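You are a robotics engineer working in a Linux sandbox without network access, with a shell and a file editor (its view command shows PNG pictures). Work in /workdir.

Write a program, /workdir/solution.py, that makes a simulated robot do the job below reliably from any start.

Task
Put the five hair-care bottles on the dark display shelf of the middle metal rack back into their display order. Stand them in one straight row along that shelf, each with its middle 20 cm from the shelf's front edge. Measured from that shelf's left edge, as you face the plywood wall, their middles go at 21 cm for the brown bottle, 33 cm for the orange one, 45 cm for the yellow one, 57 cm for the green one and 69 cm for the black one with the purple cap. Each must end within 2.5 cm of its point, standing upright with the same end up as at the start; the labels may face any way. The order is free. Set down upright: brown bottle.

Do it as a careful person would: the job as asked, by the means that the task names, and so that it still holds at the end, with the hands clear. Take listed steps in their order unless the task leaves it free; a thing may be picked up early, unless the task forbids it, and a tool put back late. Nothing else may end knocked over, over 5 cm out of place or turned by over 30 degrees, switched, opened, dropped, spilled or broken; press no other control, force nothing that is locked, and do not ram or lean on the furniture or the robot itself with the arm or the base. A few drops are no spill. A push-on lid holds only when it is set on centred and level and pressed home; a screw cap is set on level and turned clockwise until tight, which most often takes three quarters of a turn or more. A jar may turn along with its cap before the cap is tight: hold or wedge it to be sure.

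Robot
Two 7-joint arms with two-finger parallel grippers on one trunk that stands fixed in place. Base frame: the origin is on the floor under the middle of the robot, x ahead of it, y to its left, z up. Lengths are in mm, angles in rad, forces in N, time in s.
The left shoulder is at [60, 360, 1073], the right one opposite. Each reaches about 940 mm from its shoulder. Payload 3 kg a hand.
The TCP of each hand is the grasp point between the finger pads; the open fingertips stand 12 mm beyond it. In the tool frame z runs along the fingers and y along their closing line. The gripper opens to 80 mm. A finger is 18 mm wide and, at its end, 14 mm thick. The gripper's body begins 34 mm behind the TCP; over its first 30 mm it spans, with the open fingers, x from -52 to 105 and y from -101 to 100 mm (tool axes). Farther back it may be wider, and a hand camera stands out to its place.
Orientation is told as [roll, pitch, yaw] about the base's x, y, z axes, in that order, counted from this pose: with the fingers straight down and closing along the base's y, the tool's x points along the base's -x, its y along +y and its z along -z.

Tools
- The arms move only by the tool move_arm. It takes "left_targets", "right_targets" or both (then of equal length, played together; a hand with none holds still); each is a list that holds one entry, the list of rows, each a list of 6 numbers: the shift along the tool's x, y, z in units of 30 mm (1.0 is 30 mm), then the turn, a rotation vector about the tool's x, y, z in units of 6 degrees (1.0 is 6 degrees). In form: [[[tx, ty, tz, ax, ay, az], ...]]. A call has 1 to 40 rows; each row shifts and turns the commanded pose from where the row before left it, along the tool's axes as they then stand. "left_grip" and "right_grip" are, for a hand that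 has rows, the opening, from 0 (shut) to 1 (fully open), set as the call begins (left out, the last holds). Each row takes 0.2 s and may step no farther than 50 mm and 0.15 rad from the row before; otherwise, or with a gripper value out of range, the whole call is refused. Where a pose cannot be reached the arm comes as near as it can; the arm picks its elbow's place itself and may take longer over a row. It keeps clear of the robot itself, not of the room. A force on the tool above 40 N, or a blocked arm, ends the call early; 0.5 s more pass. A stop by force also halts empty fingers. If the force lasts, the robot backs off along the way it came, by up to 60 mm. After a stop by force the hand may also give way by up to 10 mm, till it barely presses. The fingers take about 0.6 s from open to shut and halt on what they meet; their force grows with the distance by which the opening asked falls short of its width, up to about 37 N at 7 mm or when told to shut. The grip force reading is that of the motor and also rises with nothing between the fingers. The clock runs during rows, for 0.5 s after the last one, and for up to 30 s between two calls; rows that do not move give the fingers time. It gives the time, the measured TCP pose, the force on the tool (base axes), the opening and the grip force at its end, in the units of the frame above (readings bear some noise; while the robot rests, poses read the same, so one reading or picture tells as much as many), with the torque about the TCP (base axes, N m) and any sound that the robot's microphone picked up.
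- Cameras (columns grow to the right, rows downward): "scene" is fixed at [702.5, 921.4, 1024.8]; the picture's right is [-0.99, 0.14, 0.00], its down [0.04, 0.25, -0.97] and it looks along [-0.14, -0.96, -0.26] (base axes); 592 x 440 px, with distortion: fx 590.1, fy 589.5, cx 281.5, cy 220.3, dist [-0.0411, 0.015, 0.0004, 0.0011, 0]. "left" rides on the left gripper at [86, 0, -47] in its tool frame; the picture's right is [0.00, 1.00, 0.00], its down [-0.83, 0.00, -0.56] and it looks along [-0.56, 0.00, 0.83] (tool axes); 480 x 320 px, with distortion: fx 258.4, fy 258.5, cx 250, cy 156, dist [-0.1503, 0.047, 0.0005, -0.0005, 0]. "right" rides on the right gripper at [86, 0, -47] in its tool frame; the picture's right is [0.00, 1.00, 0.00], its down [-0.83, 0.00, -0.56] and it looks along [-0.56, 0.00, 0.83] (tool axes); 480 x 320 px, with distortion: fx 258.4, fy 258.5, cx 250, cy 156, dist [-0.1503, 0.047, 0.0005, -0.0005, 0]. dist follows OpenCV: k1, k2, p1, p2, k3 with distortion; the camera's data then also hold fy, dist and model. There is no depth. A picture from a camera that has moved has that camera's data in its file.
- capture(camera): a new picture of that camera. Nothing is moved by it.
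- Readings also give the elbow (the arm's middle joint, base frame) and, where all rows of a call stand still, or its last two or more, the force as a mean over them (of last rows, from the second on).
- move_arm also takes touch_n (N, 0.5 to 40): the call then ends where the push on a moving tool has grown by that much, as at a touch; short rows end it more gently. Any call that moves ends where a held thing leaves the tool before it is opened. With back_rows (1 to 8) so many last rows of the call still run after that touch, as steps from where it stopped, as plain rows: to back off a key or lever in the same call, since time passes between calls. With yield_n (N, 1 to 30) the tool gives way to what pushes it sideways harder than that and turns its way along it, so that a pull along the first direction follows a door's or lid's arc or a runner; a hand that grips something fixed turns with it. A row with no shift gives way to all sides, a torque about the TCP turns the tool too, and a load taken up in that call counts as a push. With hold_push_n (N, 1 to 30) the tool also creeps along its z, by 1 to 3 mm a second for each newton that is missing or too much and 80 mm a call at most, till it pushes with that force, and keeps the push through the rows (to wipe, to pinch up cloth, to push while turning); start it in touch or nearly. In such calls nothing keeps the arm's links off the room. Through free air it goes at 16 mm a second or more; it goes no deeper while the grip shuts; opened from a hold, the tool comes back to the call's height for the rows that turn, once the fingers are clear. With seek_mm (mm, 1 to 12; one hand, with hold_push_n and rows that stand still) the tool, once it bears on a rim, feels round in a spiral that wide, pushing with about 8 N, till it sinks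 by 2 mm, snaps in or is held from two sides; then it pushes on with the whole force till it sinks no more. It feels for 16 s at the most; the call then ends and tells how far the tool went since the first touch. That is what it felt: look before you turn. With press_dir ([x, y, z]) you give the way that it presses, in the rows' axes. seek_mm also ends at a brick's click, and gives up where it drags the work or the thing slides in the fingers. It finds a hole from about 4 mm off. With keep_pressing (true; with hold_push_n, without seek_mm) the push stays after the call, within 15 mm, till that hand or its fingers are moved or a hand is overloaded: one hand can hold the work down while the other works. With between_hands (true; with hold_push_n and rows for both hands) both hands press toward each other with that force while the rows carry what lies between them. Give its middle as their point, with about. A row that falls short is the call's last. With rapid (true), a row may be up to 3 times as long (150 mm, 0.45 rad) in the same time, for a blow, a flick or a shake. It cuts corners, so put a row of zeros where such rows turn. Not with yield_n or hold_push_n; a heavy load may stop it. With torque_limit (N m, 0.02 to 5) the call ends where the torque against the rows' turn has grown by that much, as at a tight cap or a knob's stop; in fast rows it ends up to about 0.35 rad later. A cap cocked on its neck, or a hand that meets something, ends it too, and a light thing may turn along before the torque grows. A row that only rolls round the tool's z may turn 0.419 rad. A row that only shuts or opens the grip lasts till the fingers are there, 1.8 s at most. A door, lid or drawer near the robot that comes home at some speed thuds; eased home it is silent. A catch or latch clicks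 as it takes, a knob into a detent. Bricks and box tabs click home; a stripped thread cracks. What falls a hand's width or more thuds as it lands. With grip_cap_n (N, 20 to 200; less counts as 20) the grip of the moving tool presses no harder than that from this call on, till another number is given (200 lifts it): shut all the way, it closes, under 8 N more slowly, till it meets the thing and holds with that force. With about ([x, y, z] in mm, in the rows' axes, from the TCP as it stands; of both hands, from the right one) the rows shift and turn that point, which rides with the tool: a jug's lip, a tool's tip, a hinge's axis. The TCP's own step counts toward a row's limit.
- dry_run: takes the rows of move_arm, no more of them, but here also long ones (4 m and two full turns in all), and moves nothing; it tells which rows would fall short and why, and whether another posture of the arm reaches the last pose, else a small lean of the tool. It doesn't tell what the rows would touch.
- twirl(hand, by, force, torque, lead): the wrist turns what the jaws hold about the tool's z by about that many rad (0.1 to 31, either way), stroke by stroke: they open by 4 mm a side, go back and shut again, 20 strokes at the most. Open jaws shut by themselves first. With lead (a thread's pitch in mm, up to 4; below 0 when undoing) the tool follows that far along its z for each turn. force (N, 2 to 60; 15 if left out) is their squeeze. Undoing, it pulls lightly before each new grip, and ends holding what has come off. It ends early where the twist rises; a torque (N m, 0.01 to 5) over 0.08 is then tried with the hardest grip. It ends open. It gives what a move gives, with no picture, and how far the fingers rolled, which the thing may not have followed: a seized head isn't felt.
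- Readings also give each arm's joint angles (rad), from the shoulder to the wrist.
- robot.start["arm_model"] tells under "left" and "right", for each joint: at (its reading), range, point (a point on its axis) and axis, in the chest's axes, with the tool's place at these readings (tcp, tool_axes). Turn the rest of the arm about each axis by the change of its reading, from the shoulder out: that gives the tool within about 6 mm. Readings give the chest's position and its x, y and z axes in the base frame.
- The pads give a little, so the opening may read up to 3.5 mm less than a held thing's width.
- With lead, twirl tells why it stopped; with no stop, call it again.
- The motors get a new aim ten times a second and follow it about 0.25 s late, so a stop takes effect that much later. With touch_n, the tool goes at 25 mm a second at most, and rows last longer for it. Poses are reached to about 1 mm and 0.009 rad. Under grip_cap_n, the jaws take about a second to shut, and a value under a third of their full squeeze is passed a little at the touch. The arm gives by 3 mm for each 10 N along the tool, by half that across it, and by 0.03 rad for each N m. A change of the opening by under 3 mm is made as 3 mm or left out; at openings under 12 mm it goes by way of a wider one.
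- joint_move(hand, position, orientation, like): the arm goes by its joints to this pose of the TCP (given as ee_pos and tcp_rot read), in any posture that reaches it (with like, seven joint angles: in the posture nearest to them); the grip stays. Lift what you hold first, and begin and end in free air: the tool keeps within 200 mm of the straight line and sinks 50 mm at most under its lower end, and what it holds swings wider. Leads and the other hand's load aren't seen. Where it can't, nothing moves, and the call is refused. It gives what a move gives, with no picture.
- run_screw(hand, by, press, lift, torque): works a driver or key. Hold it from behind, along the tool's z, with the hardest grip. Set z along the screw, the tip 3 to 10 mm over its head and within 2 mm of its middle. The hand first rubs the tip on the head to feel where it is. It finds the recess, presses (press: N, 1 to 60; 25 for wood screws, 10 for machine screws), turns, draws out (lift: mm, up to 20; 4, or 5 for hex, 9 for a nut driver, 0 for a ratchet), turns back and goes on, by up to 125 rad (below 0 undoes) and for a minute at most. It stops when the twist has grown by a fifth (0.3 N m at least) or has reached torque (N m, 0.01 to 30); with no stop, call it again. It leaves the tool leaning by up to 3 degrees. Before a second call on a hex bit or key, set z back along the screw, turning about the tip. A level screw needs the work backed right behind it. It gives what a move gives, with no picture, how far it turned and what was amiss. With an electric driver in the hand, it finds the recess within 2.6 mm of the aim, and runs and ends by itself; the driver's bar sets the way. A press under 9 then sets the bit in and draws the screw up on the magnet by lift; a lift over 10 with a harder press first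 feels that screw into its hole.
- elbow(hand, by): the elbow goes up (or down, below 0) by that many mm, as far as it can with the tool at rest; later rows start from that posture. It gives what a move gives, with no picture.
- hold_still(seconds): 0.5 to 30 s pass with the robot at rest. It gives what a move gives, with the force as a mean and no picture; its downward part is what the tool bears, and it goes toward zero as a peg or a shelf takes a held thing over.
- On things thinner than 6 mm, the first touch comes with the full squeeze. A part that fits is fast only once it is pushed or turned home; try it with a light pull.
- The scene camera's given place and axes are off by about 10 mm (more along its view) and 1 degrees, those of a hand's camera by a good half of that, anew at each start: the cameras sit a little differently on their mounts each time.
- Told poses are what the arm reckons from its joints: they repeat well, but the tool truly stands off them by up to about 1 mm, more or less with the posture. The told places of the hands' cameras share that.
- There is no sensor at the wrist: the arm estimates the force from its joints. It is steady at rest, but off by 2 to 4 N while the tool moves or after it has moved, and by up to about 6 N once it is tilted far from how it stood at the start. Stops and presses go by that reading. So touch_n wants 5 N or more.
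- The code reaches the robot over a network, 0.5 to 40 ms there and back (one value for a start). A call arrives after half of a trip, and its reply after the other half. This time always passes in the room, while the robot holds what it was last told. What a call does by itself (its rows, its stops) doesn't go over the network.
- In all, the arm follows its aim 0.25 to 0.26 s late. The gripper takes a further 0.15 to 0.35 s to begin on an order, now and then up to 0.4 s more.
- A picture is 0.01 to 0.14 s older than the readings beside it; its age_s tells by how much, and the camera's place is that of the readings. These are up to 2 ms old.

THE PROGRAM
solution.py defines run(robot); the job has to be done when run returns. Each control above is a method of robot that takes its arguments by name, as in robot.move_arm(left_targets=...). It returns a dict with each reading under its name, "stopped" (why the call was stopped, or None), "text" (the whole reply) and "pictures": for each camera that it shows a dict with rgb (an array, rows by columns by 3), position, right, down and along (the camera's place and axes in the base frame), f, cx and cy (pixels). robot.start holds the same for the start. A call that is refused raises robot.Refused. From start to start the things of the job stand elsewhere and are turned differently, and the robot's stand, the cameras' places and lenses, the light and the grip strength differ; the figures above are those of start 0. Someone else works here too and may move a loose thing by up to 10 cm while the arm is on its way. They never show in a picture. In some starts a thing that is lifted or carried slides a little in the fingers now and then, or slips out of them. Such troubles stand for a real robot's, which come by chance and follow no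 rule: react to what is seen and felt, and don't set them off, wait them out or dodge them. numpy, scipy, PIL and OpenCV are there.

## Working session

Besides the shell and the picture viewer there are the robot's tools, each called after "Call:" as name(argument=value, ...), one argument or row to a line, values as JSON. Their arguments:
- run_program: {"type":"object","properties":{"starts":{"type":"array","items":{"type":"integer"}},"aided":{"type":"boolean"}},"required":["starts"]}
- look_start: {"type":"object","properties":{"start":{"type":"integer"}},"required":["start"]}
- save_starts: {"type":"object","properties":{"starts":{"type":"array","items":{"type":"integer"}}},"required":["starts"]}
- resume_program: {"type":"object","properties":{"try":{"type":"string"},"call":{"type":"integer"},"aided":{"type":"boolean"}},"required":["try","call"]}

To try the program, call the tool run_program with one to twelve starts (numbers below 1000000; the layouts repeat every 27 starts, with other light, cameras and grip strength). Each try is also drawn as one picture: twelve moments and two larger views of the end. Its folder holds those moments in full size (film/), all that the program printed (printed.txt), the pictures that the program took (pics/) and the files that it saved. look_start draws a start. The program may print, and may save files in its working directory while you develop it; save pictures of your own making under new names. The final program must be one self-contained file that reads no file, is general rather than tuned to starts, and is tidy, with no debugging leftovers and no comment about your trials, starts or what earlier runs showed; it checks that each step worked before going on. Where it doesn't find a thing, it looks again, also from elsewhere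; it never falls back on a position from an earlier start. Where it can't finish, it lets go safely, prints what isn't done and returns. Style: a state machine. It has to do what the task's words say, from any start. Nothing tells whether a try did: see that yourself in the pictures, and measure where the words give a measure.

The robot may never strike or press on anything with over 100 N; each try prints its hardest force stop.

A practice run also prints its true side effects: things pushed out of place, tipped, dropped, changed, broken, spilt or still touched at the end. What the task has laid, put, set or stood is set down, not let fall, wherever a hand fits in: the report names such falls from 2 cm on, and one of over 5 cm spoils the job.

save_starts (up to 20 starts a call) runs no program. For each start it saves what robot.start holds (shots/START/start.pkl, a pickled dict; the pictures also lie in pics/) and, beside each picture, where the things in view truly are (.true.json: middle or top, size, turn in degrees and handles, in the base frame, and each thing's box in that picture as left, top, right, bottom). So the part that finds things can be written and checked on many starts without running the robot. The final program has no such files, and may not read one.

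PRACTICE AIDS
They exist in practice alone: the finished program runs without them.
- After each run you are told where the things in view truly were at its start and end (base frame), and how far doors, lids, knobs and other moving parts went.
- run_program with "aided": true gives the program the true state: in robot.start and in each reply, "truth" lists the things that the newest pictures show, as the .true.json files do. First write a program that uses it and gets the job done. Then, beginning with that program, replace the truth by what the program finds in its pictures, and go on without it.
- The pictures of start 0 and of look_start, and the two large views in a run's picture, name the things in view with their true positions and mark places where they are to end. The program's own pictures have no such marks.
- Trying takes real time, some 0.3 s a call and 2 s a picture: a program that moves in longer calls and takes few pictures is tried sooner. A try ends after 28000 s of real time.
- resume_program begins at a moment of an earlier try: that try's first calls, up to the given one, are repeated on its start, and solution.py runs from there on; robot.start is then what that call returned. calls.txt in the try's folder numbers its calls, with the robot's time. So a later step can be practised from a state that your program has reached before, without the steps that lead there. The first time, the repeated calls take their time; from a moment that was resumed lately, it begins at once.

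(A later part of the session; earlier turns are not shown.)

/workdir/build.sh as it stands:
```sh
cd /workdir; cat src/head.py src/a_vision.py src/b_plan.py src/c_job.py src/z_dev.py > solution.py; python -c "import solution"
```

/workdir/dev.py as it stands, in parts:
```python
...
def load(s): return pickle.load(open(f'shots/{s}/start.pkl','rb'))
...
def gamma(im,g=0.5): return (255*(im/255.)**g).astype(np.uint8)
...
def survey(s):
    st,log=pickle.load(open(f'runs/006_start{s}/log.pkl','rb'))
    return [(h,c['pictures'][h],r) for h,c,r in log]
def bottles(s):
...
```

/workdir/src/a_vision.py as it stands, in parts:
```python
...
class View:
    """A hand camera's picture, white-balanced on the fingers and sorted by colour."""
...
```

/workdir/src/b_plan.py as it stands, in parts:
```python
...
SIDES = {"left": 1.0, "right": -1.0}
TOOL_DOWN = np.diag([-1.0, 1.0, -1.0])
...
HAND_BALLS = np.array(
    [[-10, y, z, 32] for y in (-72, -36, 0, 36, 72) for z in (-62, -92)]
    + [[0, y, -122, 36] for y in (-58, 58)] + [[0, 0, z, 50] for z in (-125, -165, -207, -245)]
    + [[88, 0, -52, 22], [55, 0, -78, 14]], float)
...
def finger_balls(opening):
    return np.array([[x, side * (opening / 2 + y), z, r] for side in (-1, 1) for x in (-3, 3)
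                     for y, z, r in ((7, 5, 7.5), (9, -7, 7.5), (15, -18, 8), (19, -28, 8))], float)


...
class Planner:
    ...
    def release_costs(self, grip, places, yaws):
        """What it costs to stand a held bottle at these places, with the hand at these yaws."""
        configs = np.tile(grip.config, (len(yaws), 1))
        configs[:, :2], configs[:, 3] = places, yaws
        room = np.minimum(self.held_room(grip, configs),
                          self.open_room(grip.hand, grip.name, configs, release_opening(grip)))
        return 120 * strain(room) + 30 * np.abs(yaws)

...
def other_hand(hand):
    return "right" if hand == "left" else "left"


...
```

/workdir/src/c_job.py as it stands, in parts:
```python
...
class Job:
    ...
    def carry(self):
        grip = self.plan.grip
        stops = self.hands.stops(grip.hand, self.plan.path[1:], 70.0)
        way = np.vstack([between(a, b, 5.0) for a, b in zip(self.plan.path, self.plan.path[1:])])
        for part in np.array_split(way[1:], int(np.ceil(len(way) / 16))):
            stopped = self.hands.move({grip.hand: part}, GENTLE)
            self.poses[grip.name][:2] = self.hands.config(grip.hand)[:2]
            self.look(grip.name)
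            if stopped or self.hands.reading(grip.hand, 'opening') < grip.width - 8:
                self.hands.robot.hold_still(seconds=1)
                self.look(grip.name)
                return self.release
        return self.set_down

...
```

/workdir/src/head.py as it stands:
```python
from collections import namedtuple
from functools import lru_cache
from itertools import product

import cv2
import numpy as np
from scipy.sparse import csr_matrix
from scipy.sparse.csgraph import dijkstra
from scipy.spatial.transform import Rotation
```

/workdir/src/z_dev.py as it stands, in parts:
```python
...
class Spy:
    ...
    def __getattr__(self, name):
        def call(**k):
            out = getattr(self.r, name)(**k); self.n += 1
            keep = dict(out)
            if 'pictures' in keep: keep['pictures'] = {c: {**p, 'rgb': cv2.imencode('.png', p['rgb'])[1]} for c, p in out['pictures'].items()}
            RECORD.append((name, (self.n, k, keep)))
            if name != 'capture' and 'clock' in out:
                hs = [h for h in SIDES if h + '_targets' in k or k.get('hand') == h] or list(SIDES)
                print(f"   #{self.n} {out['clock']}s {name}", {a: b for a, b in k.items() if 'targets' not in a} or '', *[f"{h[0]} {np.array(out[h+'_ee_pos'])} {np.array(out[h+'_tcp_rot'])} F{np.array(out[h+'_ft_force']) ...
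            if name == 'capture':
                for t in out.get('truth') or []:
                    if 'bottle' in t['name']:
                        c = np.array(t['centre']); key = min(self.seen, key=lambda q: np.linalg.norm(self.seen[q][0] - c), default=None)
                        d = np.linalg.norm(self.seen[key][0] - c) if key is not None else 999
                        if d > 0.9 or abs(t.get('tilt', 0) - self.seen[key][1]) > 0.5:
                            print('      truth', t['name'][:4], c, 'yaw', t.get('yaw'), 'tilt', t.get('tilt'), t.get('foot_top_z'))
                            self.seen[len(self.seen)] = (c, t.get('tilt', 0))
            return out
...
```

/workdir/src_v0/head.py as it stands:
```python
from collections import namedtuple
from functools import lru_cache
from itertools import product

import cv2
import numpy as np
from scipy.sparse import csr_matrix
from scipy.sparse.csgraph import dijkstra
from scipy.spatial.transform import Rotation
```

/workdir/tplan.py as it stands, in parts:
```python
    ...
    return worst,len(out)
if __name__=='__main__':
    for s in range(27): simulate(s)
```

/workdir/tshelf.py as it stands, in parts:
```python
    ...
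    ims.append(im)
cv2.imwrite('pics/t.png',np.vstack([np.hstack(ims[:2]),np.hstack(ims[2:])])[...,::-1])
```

Call:
run_program(
  starts=[0],
  aided=true,
)

```text
start 0: the program ran to its end; ended at 187 s after 203 calls; force stops 0; side effects: yellow tipped; yellow on the floor; picture: runs/007_start0/film.png
truly, at the start (base frame, mm): conditioner bottle middle [592.0, 69.0, 706.0], turned -168.0 degrees; middle rack display shelf top [728.0, 0.0, 600.0], turned -90.0 degrees; conditioner bottle middle [666.0, 281.0, 706.0], turned 102.0 degrees; conditioner bottle middle [666.0, 152.0, 706.0], turned -77.0 degrees; shampoo bottle middle [594.0, -285.0, 703.0], turned 0.0 degrees; shampoo bottle middle [669.0, -169.0, 705.0], turned 0.0 degrees; flip lid middle [594.0, -285.0, 810.0], turned to -0.0 degrees (shut 0.0, open 165.0); flip lid middle [669.0, -169.0, 815.0], turned to -0.0 degrees (shut 0.0, open 165.0); flip lid middle [666.0, 281.0, 605.0], turned to 0.0 degrees (shut 0.0, open 165.0); flip lid middle [666.0, 152.0, 605.0], turned to 0.0 degrees (shut 0.0, open 165.0); flip lid middle [592.0, 69.0, 605.0], turned to 0.0 degrees (shut 0.0, open 165.0)
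truly, at the end (base frame, mm): middle rack display shelf top [728.0, 0.0, 600.0], turned -90.0 degrees; conditioner bottle middle [751.0, 122.0, 706.0], turned 175.0 degrees; conditioner bottle middle [752.0, 242.0, 706.0], turned -7.0 degrees; shampoo bottle middle [750.0, -93.0, 703.0], turned 180.0 degrees; shampoo bottle middle [751.0, -237.0, 705.0], turned 3.0 degrees; flip lid middle [751.0, -237.0, 815.0], turned to -0.0 degrees (shut 0.0, open 165.0)
truly, parts that move: flip lid turns from 0 (shut) to 165 (open) degrees: -0 at the start, -0 to -0 on the way, -0 at the end; flip lid turns from 0 (shut) to 165 (open) degrees: -0 at the start, -0 to -0 on the way, -0 at the end; flip lid turns from 0 (shut) to 165 (open) degrees: 0 at the start, 0 to 0 on the way, 0 at the end; flip lid turns from 0 (shut) to 165 (open) degrees: 0 at the start, 0 to 0 on the way, 0 at the end; flip lid turns from 0 (shut) to 165 (open) degrees: 0 at the start, 0 to 0 on the way, 0 at the end; flip lid turns from 0 (shut) to 165 (open) degrees: -0 at the start, -0 to -0 on the way, -0 at the end; flip lid turns from 0 (shut) to 165 (open) degrees: -0 at the start, -0 to -0 on the way, -0 at the end; flip lid turns from 0 (shut) to 165 (open) degrees: -0 at the start, -0 to -0 on the way, -0 at the end
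 814.0]
  unsure yellow 0 50 [8.  8.  0.4] None
   #188 174.9s move_arm  r [ 728.9 -138.9  810.1] [-0.   -0.01  0.74] F[-1.2  0.4 -2.4] T[ 0.01 -0.21  0.12] o35.8 g37.2 
      truth sham [ 722. -130.  710.] yaw -139.0 tilt 7 [605.0, 814.0]
  shift orange 3.5103447397595695 83 90 [749.99 124.25 599.77  -0.07   0.     0.  ]
  unsure yellow 0 101 [8.  8.  0.4] None
  unsure black 27 50 [0.13 0.69 0.04] (27, 50, array([ 751.34, -237.21,  599.77,   -0.03,    0.  ,    0.  ]))
   #191 177.6s move_arm  r [ 749.3 -118.4  809.2] [0.   0.   0.01] F[-0.9  0.5 -1.9] T[ 0.1  -0.09 -0.07] o35.8 g37.0 
      truth sham [ 749. -107.  709.] yaw 179.0 tilt 7 [604.0, 813.0]
  unsure yellow 0 150 [8.  8.  0.4] None
  unsure black 0 27 [8.  8.  0.4] (0, 27, array([ 746.  , -238.  ,  599.77,    0.  ,    0.  ,    0.  ]))
state set_down
   #194 179.3s move_arm {'touch_n': 7} r [ 750.3 -118.1  804.5] [0.   0.   0.01] F[-0.7  2.  -0.7] T[-0.12 -0.07 -0.02] o35.8 g36.9 STOP stopped in row 5 (right hand): the force on the tool changed by as much as was asked; the commanded pose now lies on the row's line, as far along as the tool got
      truth sham [ 750. -107.  704.] yaw 179.0 tilt 7 [600.0, 809.0]
  unsure yellow 0 148 [8.  8.  0.4] None
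  unsure black 0 20 [8.  8.  0.4] None
state release
   #197 180.6s move_arm {'right_grip': 0.78} r [ 749.9 -117.8  804.7] [0.   0.   0.01] F[-0.3  2.2  1.4] T[-0.06 -0.05 -0.02] o62.7 g0.7 
   #198 182.7s move_arm  r [ 749.7 -118.1  889.7] [0.   0.   0.01] F[-0.5 -1.3  0.9] T[ 0.16 -0.1  -0.09] o62.7 g0.1 
      truth sham [750. -91. 703.] yaw 180.0 tilt 2 [600.0, 806.0]
      truth sham [750. -90. 703.] yaw 180.0 tilt 2 [600.0, 807.0]
  unsure brown 47 52 [1.53 0.56 0.05] (47, 52, array([749.9 , 243.84, 599.77,  -0.1 ,   0.  ,   0.  ]))
  unsure yellow 0 157 [8.  8.  0.4] None
  unsure green 11 141 [1.89 1.48 0.08] (67, 149, array([750.23, -95.54, 599.77,  -0.02,   0.  ,   0.  ]))
state choose
state finish
   #201 186.8s move_arm  r [ 420.3 -319.2 1020.1] [-0.  -0.1  0.5] F[ 0.2  1.6 -0.3] T[-0.08 -0.08  0.08] o62.7 g0.2 
      truth sham [750. -93. 703.] yaw 180.0 tilt 0 [600.0, 806.0]
  unsure yellow 0 102 [8.  8.  0.4] None
  shift green 26.270788285647356 62 86 [748.81 -91.55 599.77  -0.01   0.     0.  ]
  shift black 4.838549459108442 22 26 [ 745.95 -236.79  599.77    0.11    0.      0.  ]
{'brown': array([-0.1,  2. ]), 'orange': array([-1.2,  3. ]), 'yellow': array([ 0.4, -0.1]), 'green': array([-1.2, 26.4]), 'black': array([-4.1,  1.2])}
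```

```bash
cd /workdir; grep -v -e unsure -e shift runs/007_start0/printed.txt | cut -c1-260 | sed 's/move_arm//; s/stopped in row.*tool changed.*/TOUCH/' | head -150
```

```text
state survey
   #1 1.5s   l [528.6 289.7 960.3] [ 0. -0.  0.] F[-1.3  0.  -0.1] T[-0.02 -0.1  -0.11] o80.0 g0.0 r [ 491.1 -207.1  960.6] [0. 0. 0.] F[-0.4  1.2 -0.7] T[ 0.05 -0.09 -0.17] o80.0 g0.0 
   #2 3.5s   l [ 519.7  170.1 1029.9] [ 0.    0.14 -0.  ] F[ 1.1  2.9 -1.8] T[-0.26  0.16  0.01] o80.0 g0.2 r [ 520.2 -170.  1029.6] [-0.    0.14  0.  ] F[-0.5 -0.2 -0.1] T[0.07 0.01 0.03] o80.0 g0.0 
      truth cond [592.  69. 706.] yaw -168.0 tilt 0 [600.0, 813.0]
      truth cond [666. 281. 706.] yaw 102.0 tilt 0 [600.0, 813.0]
      truth cond [666. 152. 706.] yaw -77.0 tilt 0 [600.0, 813.0]
      truth sham [ 594. -285.  703.] yaw 0.0 tilt 0 [600.0, 806.0]
      truth sham [ 669. -169.  705.] yaw 0.0 tilt 0 [600.0, 811.0]
   #5 5.8s   l [ 540.   170.3 1029.9] [-0.    0.26  0.79] F[-1.2  2.4 -1.1] T[-0.29 -0.17  0.13] o80.0 g0.1 r [ 540.3 -170.1 1030.2] [ 0.    0.26 -0.78] F[-1.4  2.1 -1.2] T[-0.1  -0.13  0.06] o80.0 g0.0 
   #8 8.4s   l [489.8 169.8 950.7] [ 0.   -0.21 -0.  ] F[ 0.1  0.1 -0.2] T[0.01 0.05 0.07] o80.0 g0.1 r [ 489.7 -169.4  949.8] [ 0.   -0.21 -0.01] F[-0.8 -0.5  1.7] T[-0.05 -0.14 -0.07] o80.0 g0.1 
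   #11 10.8s   l [ 560.5  180.9 1009.1] [-0.    0.14 -0.79] F[-0.2  2.3  0. ] T[-0.34 -0.04  0.  ] o80.0 g0.0 r [ 560.2 -180.2 1010.2] [-0.    0.14  0.79] F[ 0.1 -0.5  1.5] T[-0.03  0.01 -0.03] o80.0 g0.2 
   #14 13.2s   l [ 699.7  169.6 1020.2] [0.   0.21 0.  ] F[-1.1  1.9 -1.8] T[-0.21 -0.08  0.  ] o80.0 g0.0 r [ 700.1 -169.4 1019.6] [-0.    0.21 -0.  ] F[0.7 1.1 1. ] T[-0.01  0.18  0.08] o80.0 g0.1 
swivel before left 1.7
   #17 14.0s elbow {'hand': 'left', 'by': 100} l [ 699.7  169.5 1020.3] [ 0.    0.21 -0.  ] F[-1.1  1.8 -1.6] T[-0.19 -0.1  -0.01] o80.0 g0.1 
swivel after left 1.8 None [0.24 0.55 0.04 1.39 0.03 1.41 0.27]
swivel before right 24.5
   #18 15.0s elbow {'hand': 'right', 'by': 100} r [ 700.  -169.1 1019.8] [-0.    0.21 -0.  ] F[1.2 0.9 0.8] T[0.04 0.29 0.12] o80.0 g0.0 
swivel after right 20.3 None [ 0.69  0.62 -0.56  1.38  0.35  1.45  0.1 ]
   #19 30.0s   l [ 419.6  319.4 1019.1] [ 0.  -0.1 -0.5] F[-0.8  0.5 -0.7] T[-0.12 -0.09  0.07] o80.0 g0.0 r [ 420.5 -320.8 1019.6] [ 0.  -0.1  0.5] F[1.  1.  0.6] T[-0.05  0.08  0.02] o80.0 g0.0 
state choose
plan Plan(grip=Grip(hand='right', name='black', config=array([ 667.09, -168.06,  798.77,    0.02,    0.  ]), opening=np.float64(73.4), width=35.4, across=False, cost=np.float64(0.9262901299076098)), path=array([[ 667.09, -168.06,  814.77,    0.02,    0.  ],
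       [ 750.  , -238.  ,  814.77,    0.02,    0.  ]]), cost=np.float64(45.71174512416529), final=True)
state approach
   #22 34.0s   r [ 666.5 -167.1  890.3] [0.   0.   0.02] F[-0.8 -0.4 -0.6] T[ 0.07 -0.1  -0.03] o80.0 g0.1 
   #23 34.9s  {'right_grip': np.float64(0.9175000000000001)} r [ 666.4 -167.2  890.4] [0.   0.   0.02] F[-0.8 -0.4 -0.6] T[ 0.06 -0.11 -0.04] o73.1 g0.0 
state descend
   #26 36.4s   r [ 669.1 -169.2  840.5] [-0.   -0.01  0.01] F[-0.3  0.9 -0.4] T[-0.12 -0.1   0.14] o73.1 g0.0 
   #29 39.0s  {'touch_n': 8} r [ 669.  -169.3  799. ] [-0.    0.01 -0.04] F[0.4 0.  2.3] T[ 0.13  0.03 -0.02] o73.1 g0.1 
state grasp
   #32 41.1s  {'right_grip': 0.0} r [ 669.  -169.2  799.1] [-0.    0.01 -0.04] F[0.3 0.2 2.3] T[ 0.12  0.03 -0.01] o35.8 g36.4 
   #35 42.8s   r [ 669.2 -169.3  814.7] [-0.    0.01 -0.04] F[ 1.7  0.4 -4.9] T[0.12 0.12 0.05] o35.8 g36.9 
      truth sham [ 669. -169.  721.] yaw 0.0 tilt 0 [616.0, 826.0]
state carry
   #38 45.0s   r [ 710.  -204.5  815.1] [ 0.   -0.01  0.02] F[-0.2  0.2 -2.6] T[-0.05 -0.16  0.15] o35.8 g36.1 
      truth sham [ 711. -204.  722.] yaw 3.0 tilt 1 [616.0, 827.0]
   #41 47.1s   r [ 750.3 -238.7  814.7] [0.   0.   0.02] F[ 0.3  0.4 -2.8] T[-0.1   0.02  0.04] o35.8 g37.0 
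      truth sham [ 751. -238.  721.] yaw 3.0 tilt 0 [615.0, 827.0]
      truth sham [ 750. -238.  721.] yaw 3.0 tilt 0 [615.0, 827.0]
state set_down
   #44 49.6s  {'touch_n': 7} r [ 750.1 -238.1  799.3] [0.   0.   0.02] F[ 0.5 -0.1 -1.4] T[-0.05  0.11  0.02] o35.8 g36.0 STOP TOUCH
      truth sham [ 750. -238.  705.] yaw 3.0 tilt 0 [600.0, 811.0]
state release
   #47 51.0s  {'right_grip': 0.7925} r [ 750.2 -238.   799.3] [0.   0.   0.02] F[0.4 0.  0.5] T[-0.01  0.04  0.01] o63.8 g0.1 
   #48 53.3s   r [ 750.5 -238.2  889.5] [0.   0.   0.02] F[-0.3  0.3 -0.8] T[0.08 0.01 0.  ] o63.8 g0.0 
      truth sham [ 751. -237.  705.] yaw 3.0 tilt 0 [600.0, 811.0]
state choose
plan Plan(grip=Grip(hand='left', name='yellow', config=array([591.38,  71.46, 792.77,   0.14,   0.  ]), opening=np.float64(79.0), width=41.0, across=False, cost=np.float64(5.5493161887397235)), path=array([[591.38,  71.46, 808.77,   0.14,   0.  ],
       [750.  ,   2.  , 808.77,   0.14,   0.  ]]), cost=np.float64(86.49260834356954), final=True)
state approach
   #51 57.9s   r [ 419.9 -319.1 1020.6] [ 0.   -0.1   0.49] F[ 1.8  1.7 -0.1] T[-0.07  0.21 -0.03] o63.8 g0.0 
   #52 61.0s   l [591.8  71.4 889.4] [ 0.   -0.    0.14] F[-0.6  1.4  0.8] T[-0.25  0.03 -0.02] o80.0 g0.2 
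   #53 61.7s  {'left_grip': np.float64(0.9875)} l [591.8  71.6 889.6] [ 0.   -0.    0.14] F[-0.6  1.5  0.9] T[-0.26  0.02 -0.02] o80.0 g0.0 
state descend
   #56 63.2s   l [592.1  70.8 835.3] [0.   0.   0.19] F[-0.9  1.3 -0.5] T[-0.19 -0.09  0.07] o80.0 g0.0 
   #59 65.8s  {'touch_n': 8} l [591.6  69.8 792.6] [-0.    0.    0.22] F[ 0.3  3.4 -1.1] T[-0.26  0.05 -0.01] o80.0 g0.2 
state grasp
   #62 67.7s  {'left_grip': 0.0} l [591.6  69.6 792.6] [-0.    0.    0.22] F[ 0.8  2.9 -0.7] T[-0.19  0.05 -0.02] o43.3 g36.3 
      truth cond [592.  70. 706.] yaw -168.0 tilt 0 [600.0, 813.0]
   #65 69.4s   l [591.5  70.6 808.3] [-0.    0.    0.22] F[-0.8  2.8 -4.9] T[-0.33  0.01 -0.09] o43.3 g36.5 
      truth cond [592.  70. 722.] yaw -168.0 tilt 0 [616.0, 829.0]
state carry
   #68 71.8s   l [644.9  47.7 810.6] [0.   0.   0.14] F[-0.9  3.8 -0.4] T[-0.24  0.01 -0.04] o43.3 g37.0 
      truth cond [631.  51. 707.] yaw -176.0 tilt 3 [599.0, 816.0]
   #71 74.0s   l [696.5  25.  811.1] [0.02 0.01 0.14] F[-3.   4.8  4.6] T[ 0.12  0.21 -0.12] o43.2 g36.8 
      truth cond [674.  27. 709.] yaw -177.0 tilt 8 [599.0, 819.0]
   #74 76.4s   l [749.2   2.6 808.1] [-0.01 -0.    0.13] F[-0.4  3.9  1.7] T[-0.04  0.36 -0.09] o43.0 g35.8 
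      truth cond [712.  -1. 710.] yaw -178.0 tilt 16 [599.0, 821.0]
state set_down
   #77 77.9s  {'touch_n': 7} l [750.3   1.9 807.9] [-0.   -0.01  0.14] F[ 1.4  4.1 -2.8] T[-0.37  0.02 -0.05] o43.0 g35.6 STOP TOUCH
      truth cond [713.  -1. 710.] yaw -177.0 tilt 17 [599.0, 821.0]
state release
   #80 79.2s  {'left_grip': 0.8625} l [750.4   1.9 808. ] [-0.01 -0.01  0.14] F[ 0.4  2.7 -1.3] T[-0.31  0.09 -0.06] o69.0 g0.0 
   #81 81.3s   l [749.5   1.5 889.3] [ 0.   -0.01  0.14] F[0.  1.3 1.1] T[-0.23 -0.02 -0.03] o69.0 g0.1  heard: thud, thud
      truth cond [ 932. -186.   23.] yaw -179.0 tilt 91 [-2.0, 48.0]
      truth cond [ 934. -186.   23.] yaw -179.0 tilt 91 [-3.0, 49.0]
state choose
plan Plan(grip=Grip(hand='left', name='brown', config=array([668.64, 154.48, 792.77,  -1.44,   0.  ]), opening=np.float64(79.0), width=41.0, across=False, cost=np.float64(57.73716384250875)), path=array([[668.64, 154.48, 808.77,  -1.44,   0.  ],
       [750.  , 242.  , 808.77,  -0.13,   0.  ]]), cost=np.float64(137.0083039141972), final=True)
state approach
   #84 85.7s   l [668.4 154.7 889.8] [-0.    0.   -1.45] F[-0.3  1.5 -0.5] T[-0.18 -0.14 -0.08] o69.0 g0.0 
   #85 86.8s  {'left_grip': np.float64(0.9875)} l [668.4 154.6 889.9] [-0.    0.   -1.45] F[-0.4  1.4 -0.5] T[-0.17 -0.14 -0.08] o79.0 g0.0 
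      truth cond [ 933. -186.   23.] yaw -179.0 tilt 91 [-1.0, 47.0]
state descend
   #88 88.4s   l [666.7 152.1 834.8] [ 0.    0.   -1.34] F[-1.9 -0.1  0.5] T[-0.05 -0.12  0.01] o79.0 g0.1 
   #91 91.0s  {'touch_n': 8} l [667.2 153.1 792.6] [-0.01  0.   -1.35] F[-1.9  0.   0. ] T[-0.12 -0.16 -0.01] o79.0 g0.1 
state grasp
   #94 93.5s  {'left_grip': 0.0} l [667.1 153.1 792.8] [-0.01  0.   -1.35] F[-2.2  0.   0.2] T[-0.05 -0.16 -0.01] o43.3 g36.8 
      truth cond [667. 152. 706.] yaw -77.0 tilt 0 [600.0, 813.0]
   #97 95.3s   l [667.1 153.6 808.9] [ 0.    0.   -1.35] F[-1.4  1.  -4. ] T[-0.12 -0.13 -0.13] o43.3 g37.5 
      truth cond [667. 152. 723.] yaw -77.0 tilt 0 [616.0, 829.0]
state carry
   #100 97.5s   l [696.6 184.  808.7] [-0.    0.   -0.99] F[ 0.  -0.1 -4.9] T[-0.03  0.03 -0.14] o43.3 g36.9 
      truth cond [697. 183. 722.] yaw -56.0 tilt 0 [616.0, 829.0]
   #103 99.5s   l [724.5 214.  808.6] [ 0.   -0.   -0.54] F[-0.5  2.1 -3.4] T[-0.23 -0.09 -0.04] o43.3 g37.3 
      truth cond [726. 214. 722.] yaw -31.0 tilt 0 [615.0, 828.0]
   #106 101.6s   l [750.4 242.4 809.1] [-0.    0.   -0.14] F[-1.   2.  -3.9] T[-0.35 -0.16 -0.09] o43.3 g36.9 
      truth cond [751. 243. 722.] yaw -7.0 tilt 0 [616.0, 829.0]
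state set_down
   #109 104.0s  {'touch_n': 7} l [751.1 241.9 793. ] [-0.    0.   -0.13] F[-1.9  1.9  2.2] T[-0.2   0.14 -0.04] o43.3 g36.4 
      truth cond [752. 242. 706.] yaw -7.0 tilt 0 [600.0, 813.0]
state release
   #112 105.5s  {'left_grip': 0.8625} l [751.  242.  793.1] [-0.    0.   -0.13] F[-0.8  2.6 -2.6] T[-0.31  0.   -0.05] o69.3 g0.1 
   #113 107.8s   l [749.8 241.4 885. ] [ 0.01 -0.   -0.13] F[-0.1  2.2 -2.8] T[-0.16  0.02 -0.17] o69.3 g0.1 
state choose
plan Plan(grip=Grip(hand='left', name='orange', config=array([667.62, 281.72, 792.77,  -1.37,   0.  ]), opening=np.float64(67.0), width=41.0, across=False, cost=np.float64(97.12088870908063)), path=array([[667.62, 281.72, 808.77,  -1.37,   0.  ],
       [654.  , 201.  , 808.77,  -0.32,   0.  ],
       [750.  , 122.  , 808.77,  -0.06,   0.  ]]), cost=np.float64(203.88609277508002), final=True)
state approach
   #116 111.5s   l [667.9 282.3 889.7] [ 0.   -0.   -1.37] F[ 0.8  1.8 -2. ] T[-0.18  0.02  0.01] o69.3 g0.1 
   #117 112.7s  {'left_grip': np.float64(0.8375)} l [667.9 282.3 889.7] [ 0.   -0.   -1.38] F[-0.8  2.5 -1.7] T[-0.24 -0.12  0.01] o66.3 g0.0 
state descend
   #120 114.2s   l [665.7 282.  834.7] [-0.01  0.   -1.36] F[-0.8  2.4 -1.5] T[-0.24 -0.09  0.05] o66.3 g0.0 
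   #123 116.8s  {'touch_n': 8} l [666.4 283.4 793.2] [ 0.   -0.   -1.33] F[-0.9  1.6  0. ] T[-0.18 -0.12  0.07] o66.3 g0.0 
state grasp
   #126 119.0s  {'left_grip': 0.0} l [666.3 283.4 793.2] [ 0.   -0.   -1.33] F[-1.   1.3  0. ] T[-0.17 -0.12  0.05] o43.3 g36.6 
   #129 120.7s   l [666.3 283.5 808.9] [ 0.   -0.   -1.33] F[-0.1  2.1 -5.4] T[-0.19 -0.11 -0.11] o43.3 g36.8 
      truth cond [667. 282. 722.] yaw 102.0 tilt 0 [616.0, 828.0]
state carry
   #132 123.3s   l [660.6 235.3 808.3] [-0.    0.   -0.78] F[-0.9  0.2 -5.1] T[-0.04 -0.02 -0.03] o43.3 g37.1 
      truth cond [661. 234. 721.] yaw 133.0 tilt 1 [615.0, 828.0]
   #135 125.7s   l [660.8 195.8 809.1] [ 0.   -0.01 -0.3 ] F[ 0.3  2.8 -5.5] T[-0.35  0.08 -0.12] o43.3 g37.0 
      truth cond [663. 195. 722.] yaw 161.0 tilt 0 [616.0, 828.0]
   #138 128.0s   l [707.1 156.8 808.3] [ 0.    0.   -0.18] F[-2.7  1.3 -4.2] T[-0.01 -0.19 -0.11] o43.3 g37.2 
      truth cond [709. 157. 721.] yaw 168.0 tilt 0 [615.0, 828.0]
   #141 130.2s   l [750.5 122.7 809.3] [ 0.   -0.01 -0.06] F[-0.7  3.1 -4. ] T[-0.33  0.   -0.13] o43.3 g37.5 
      truth cond [753. 123. 722.] yaw 174.0 tilt 0 [616.0, 829.0]
state set_down
   #144 132.7s  {'touch_n': 7} l [749.9 121.  793.6] [ 0.01  0.   -0.06] F[ 2.4  2.5 -3. ] T[-0.27  0.34  0.09] o43.3 g37.9 STOP TOUCH
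      truth cond [752. 122. 706.] yaw 175.0 tilt 0 [600.0, 813.0]
state release
   #147 134.1s  {'left_grip': 0.8625} l [750.  121.  793.7] [ 0.01  0.   -0.06] F[2.8 1.9 0.2] T[-0.27  0.33  0.07] o69.3 g0.0 
   #148 136.5s   l [749.9 121.2 889.2] [-0.    0.   -0.06] F[ 1.5  1.9 -0.9] T[-0.24  0.27 -0.26] o69.3 g0.1 
      truth cond [751. 122. 706.] yaw 175.0 tilt 0 [600.0, 813.0]
state choose
plan Plan(grip=Grip(hand='right', name='green', config=array([ 594.97, -283.27,  793.77,   -0.05,    0.  ]), opening=np.float64(72.4), width=34.4, across=False, cost=np.float64(120.13015433329991)), path=array([[ 594.97, -283.27,  809.77,   -0.05,    0.  ],
       [ 732.  , -123.  ,  809.77,   -0.05,    0.  ],
       [ 750.  , -118.  ,  809.77,   -0.05,    0.  ]]), cost=np.float64(222.8313471202306), final=True)
state approach
   #151 140.8s   l [ 419.9  320.  1020.3] [ 0.  -0.1 -0.5] F[ 0.1  1.  -2.1] T[-0.16 -0.11 -0.05] o69.3 g0.0 
   #152 143.7s   r [ 595.2 -283.7  889.8] [ 0.    0.   -0.06] F[-0.2  1.7  0.6] T[-0.03 -0.03  0.16] o63.8 g0.2 
   #153 144.8s  {'right_grip': np.float64(0.905)} r [ 595.1 -283.7  889.8] [ 0.    0.   -0.06] F[-0.2  1.6  0.6] T[-0.04 -0.03  0.15] o72.8 g0.0 
state descend
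   #156 146.3s   r [ 594.4 -285.2  835.7] [-0.01 -0.    0.  ] F[ 1.4  0.1 -0.3] T[0.13 0.15 0.09] o72.8 g0.1 
   #159 148.8s  {'touch_n': 8} r [ 594.3 -284.7  794. ] [0.   0.   0.01] F[ 0.5 -0.3  0.1] T[ 0.16  0.05 -0.06] o72.8 g0.1 
   #162 150.8s   r [ 594.5 -284.9  889.4] [0.   0.   0.01] F[-0.8  1.  -0.9] T[-0.13 -0.14 -0.05] o72.8 g0.1 
state choose
plan Plan(grip=Grip(hand='right', name='green', config=array([ 595.14, -287.49,  793.77,    2.89,    0.  ]), opening=np.float64(72.4), width=34.4, across=False, cost=np.float64(232.88599265089425)), path=array([[ 595.14, -287.49,  809.77,    2.89,    0.  ],
       [ 719.  , -149.  ,  809.77,    1.06,    0.  ],
       [ 750.  , -118.  ,  809.77,    0.01,    0.  ]]), cost=np.float64(392.2637521560374), final=True)
state approach
```

View /workdir/runs/007_start0/film.png

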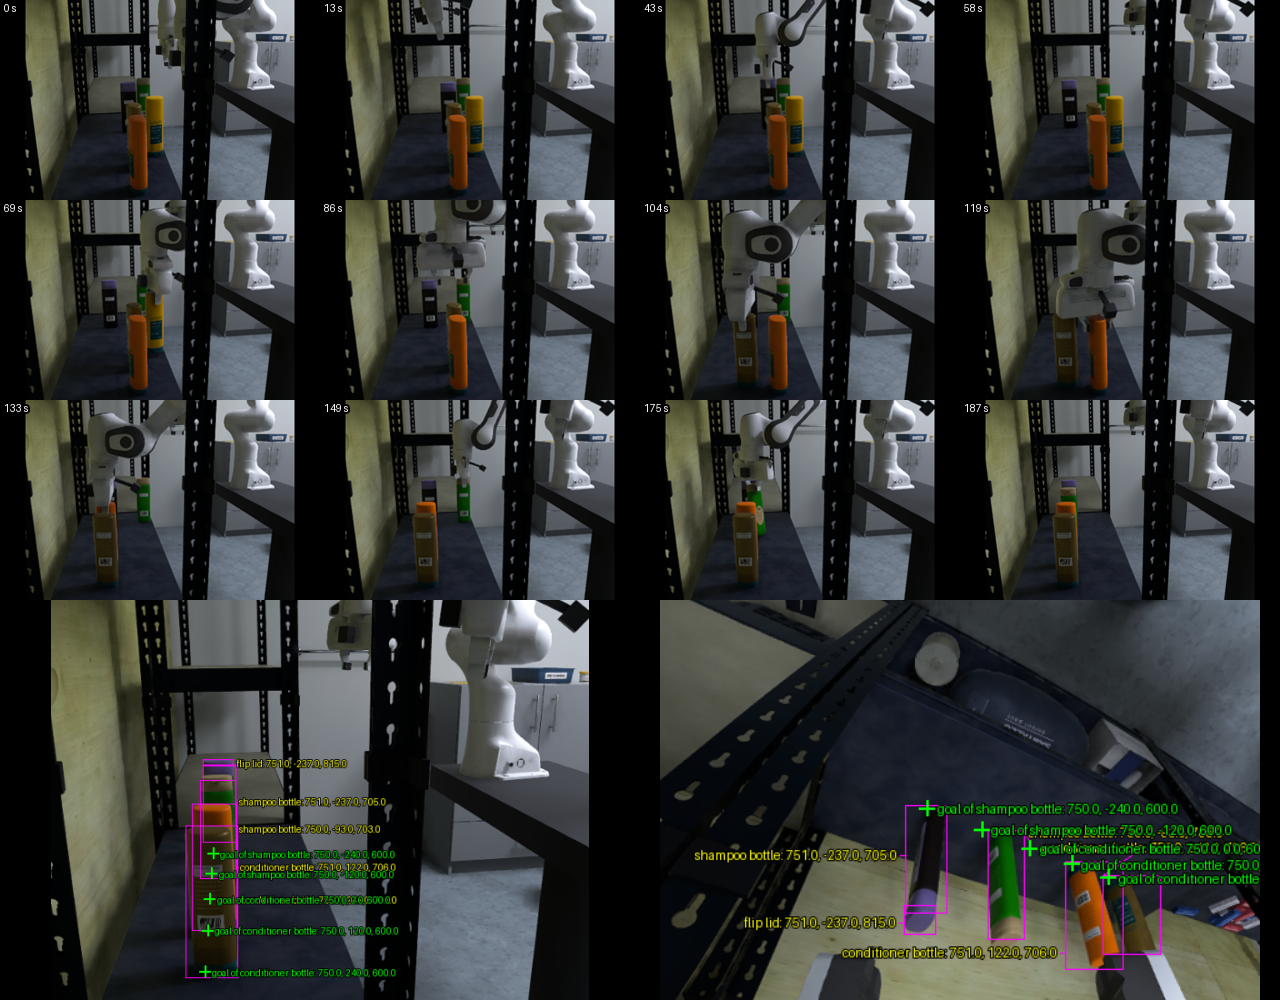

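```bash
cd /workdir; grep -v -e unsure runs/007_start0/printed.txt | cut -c1-200 | sed 's/move_arm//; s/stopped in row.*tool changed.*/TOUCH/' | sed -n '/#159/,/#191/p'
cat > dv.py <<'E'
from dev import *
import sys,time
exec(open('src/head.py').read()+open('src/a_vision.py').read()+open('src/b_plan.py').read())
np.set_printoptions(precision=1,suppress=True,linewidth=200)
def record(run):
    st,R=pickle.load(open(f'runs/{run}/log.pkl','rb'));caps={};now=st;cal=[d for k,d in R if k=='calib']
    mounts=cal[-1][0] if cal else {h:np.zeros(6) for h in SIDES}
    for k,d in R:
        if k=='capture':
            n,kw,out=d;h=kw['camera'];p=dict(out['pictures'][h]);p['rgb']=cv2.imdecode(p['rgb'],1)
            caps[n]=dict(hand=h,pic=p,now=now,truth=out.get('truth'),mount=mounts[h])
        elif k in('move_arm','elbow','hold_still','joint_move'): now=d[2]
    return st,caps,cal,R
def tool(now,h): return np.array(now[h+'_ee_pos'],float),Rot.from_euler('xyz',now[h+'_tcp_rot']).as_matrix()@TOOL_DOWN,now[h+'_opening']
def view(c):
    h=c['hand'];p,a,o=tool(c['now'],other_hand(h));b=np.vstack([HAND_BALLS,finger_balls(o)]);b[:,:3]=p+b[:,:3]@a.T
    return View(c['pic'],c['mount'],tool(c['now'],h),b)
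def sheet(ims,cols=3,fn='pics/t.png'):
    ims=list(ims)
    while len(ims)%cols: ims.append(ims[0]*0)
    cv2.imwrite(fn,np.vstack([np.hstack(ims[i:i+cols]) for i in range(0,len(ims),cols)])[...,::-1])
def label(im,t):
    im=np.ascontiguousarray(im);cv2.putText(im,str(t),(4,16),0,.5,(255,255,255),1);return im
if __name__=='__main__':
    st,caps,cal,R=record(sys.argv[1]);sheet([label(gamma(caps[int(n)]['pic']['rgb'],.7)[::-1,::-1],n) for n in sys.argv[2:]])
E
python dv.py 007_start0 54 57 60 63 66 69 72 75 78 67 70 76
```

```text
   #159 148.8s  {'touch_n': 8} r [ 594.3 -284.7  794. ] [0.   0.   0.01] F[ 0.5 -0.3  0.1] T[ 0.16  0.05 -0.06] o72.8 g0.1 
   #162 150.8s   r [ 594.5 -284.9  889.4] [0.   0.   0.01] F[-0.8  1.  -0.9] T[-0.13 -0.14 -0.05] o72.8 g0.1 
state choose
plan Plan(grip=Grip(hand='right', name='green', config=array([ 595.14, -287.49,  793.77,    2.89,    0.  ]), opening=np.float64(72.4), width=34.4, across=False, cost=np.float64(232.88599265089425)), p
       [ 719.  , -149.  ,  809.77,    1.06,    0.  ],
       [ 750.  , -118.  ,  809.77,    0.01,    0.  ]]), cost=np.float64(392.2637521560374), final=True)
state approach
   #163 156.8s   r [ 595.2 -287.2  889.5] [-0.   0.   2.9] F[-0.5  2.5  0.6] T[-0.07 -0.01 -0.01] o72.8 g0.0 
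   #164 157.6s  {'right_grip': np.float64(0.905)} r [ 595.2 -287.1  889.5] [-0.   0.   2.9] F[-0.4  2.5  0.7] T[-0.06  0.   -0.01] o72.8 g0.1 
  shift green 3.569013860344621 128 193 [ 594.22 -284.04  599.77   -0.01    0.      0.  ]
state descend
   #167 159.1s   r [ 594.2 -284.9  836.3] [ 0.   -0.    3.13] F[ 0.6 -0.4  0.3] T[-0.01  0.1   0.06] o72.8 g0.0 
   #170 161.7s  {'touch_n': 8} r [ 594.8 -284.1  793.6] [ 0.    0.   -3.14] F[ 1.1 -0.8  0.2] T[ 0.11  0.05 -0.01] o72.8 g0.0 
state grasp
   #173 163.6s  {'right_grip': 0.0} r [ 594.8 -284.2  793.6] [ 0.    0.   -3.14] F[ 1.1 -0.9  0. ] T[ 0.13  0.05 -0.02] o34.6 g37.0 
      truth sham [ 594. -284.  703.] yaw 0.0 tilt 0 [600.0, 806.0]
   #176 165.2s   r [ 594.4 -284.2  809.8] [-0.    0.    3.14] F[ 1.6 -0.2 -4.6] T[ 0.07  0.19 -0.12] o35.9 g37.0 
      truth sham [ 594. -297.  709.] yaw -1.0 tilt 8 [605.0, 814.0]
state carry
   #179 168.0s   r [ 632.3 -246.1  809.2] [0.   0.   2.35] F[ 0.4 -1.  -2. ] T[0.13 0.07 0.02] o35.8 g37.2 
      truth sham [ 622. -255.  709.] yaw -47.0 tilt 8 [604.0, 813.0]
  shift orange 4.419802299164198 61 69 [751.01 124.09 599.77  -0.05   0.     0.  ]
   #182 170.3s   r [ 668.8 -204.5  809.7] [0.  0.  1.8] F[-1.  -1.7 -4.2] T[ 0.26 -0.32  0.01] o35.8 g36.9 
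      truth sham [ 656. -207.  709.] yaw -78.0 tilt 8 [605.0, 814.0]
  shift orange 4.498836433710851 43 51 [746.98 126.08 599.77  -0.09   0.     0.  ]
   #185 172.7s   r [ 703.6 -167.1  809.8] [0.   0.   1.29] F[ 0.1  0.2 -2.8] T[-0.05 -0.1  -0.06] o35.8 g37.0 
      truth sham [ 692. -164.  710.] yaw -107.0 tilt 7 [605.0, 814.0]
      truth sham [ 692. -163.  709.] yaw -107.0 tilt 7 [605.0, 814.0]
   #188 174.9s   r [ 728.9 -138.9  810.1] [-0.   -0.01  0.74] F[-1.2  0.4 -2.4] T[ 0.01 -0.21  0.12] o35.8 g37.2 
      truth sham [ 722. -130.  710.] yaw -139.0 tilt 7 [605.0, 814.0]
  shift orange 3.5103447397595695 83 90 [749.99 124.25 599.77  -0.07   0.     0.  ]
   #191 177.6s   r [ 749.3 -118.4  809.2] [0.   0.   0.01] F[-0.9  0.5 -1.9] T[ 0.1  -0.09 -0.07] o35.8 g37.0 
```

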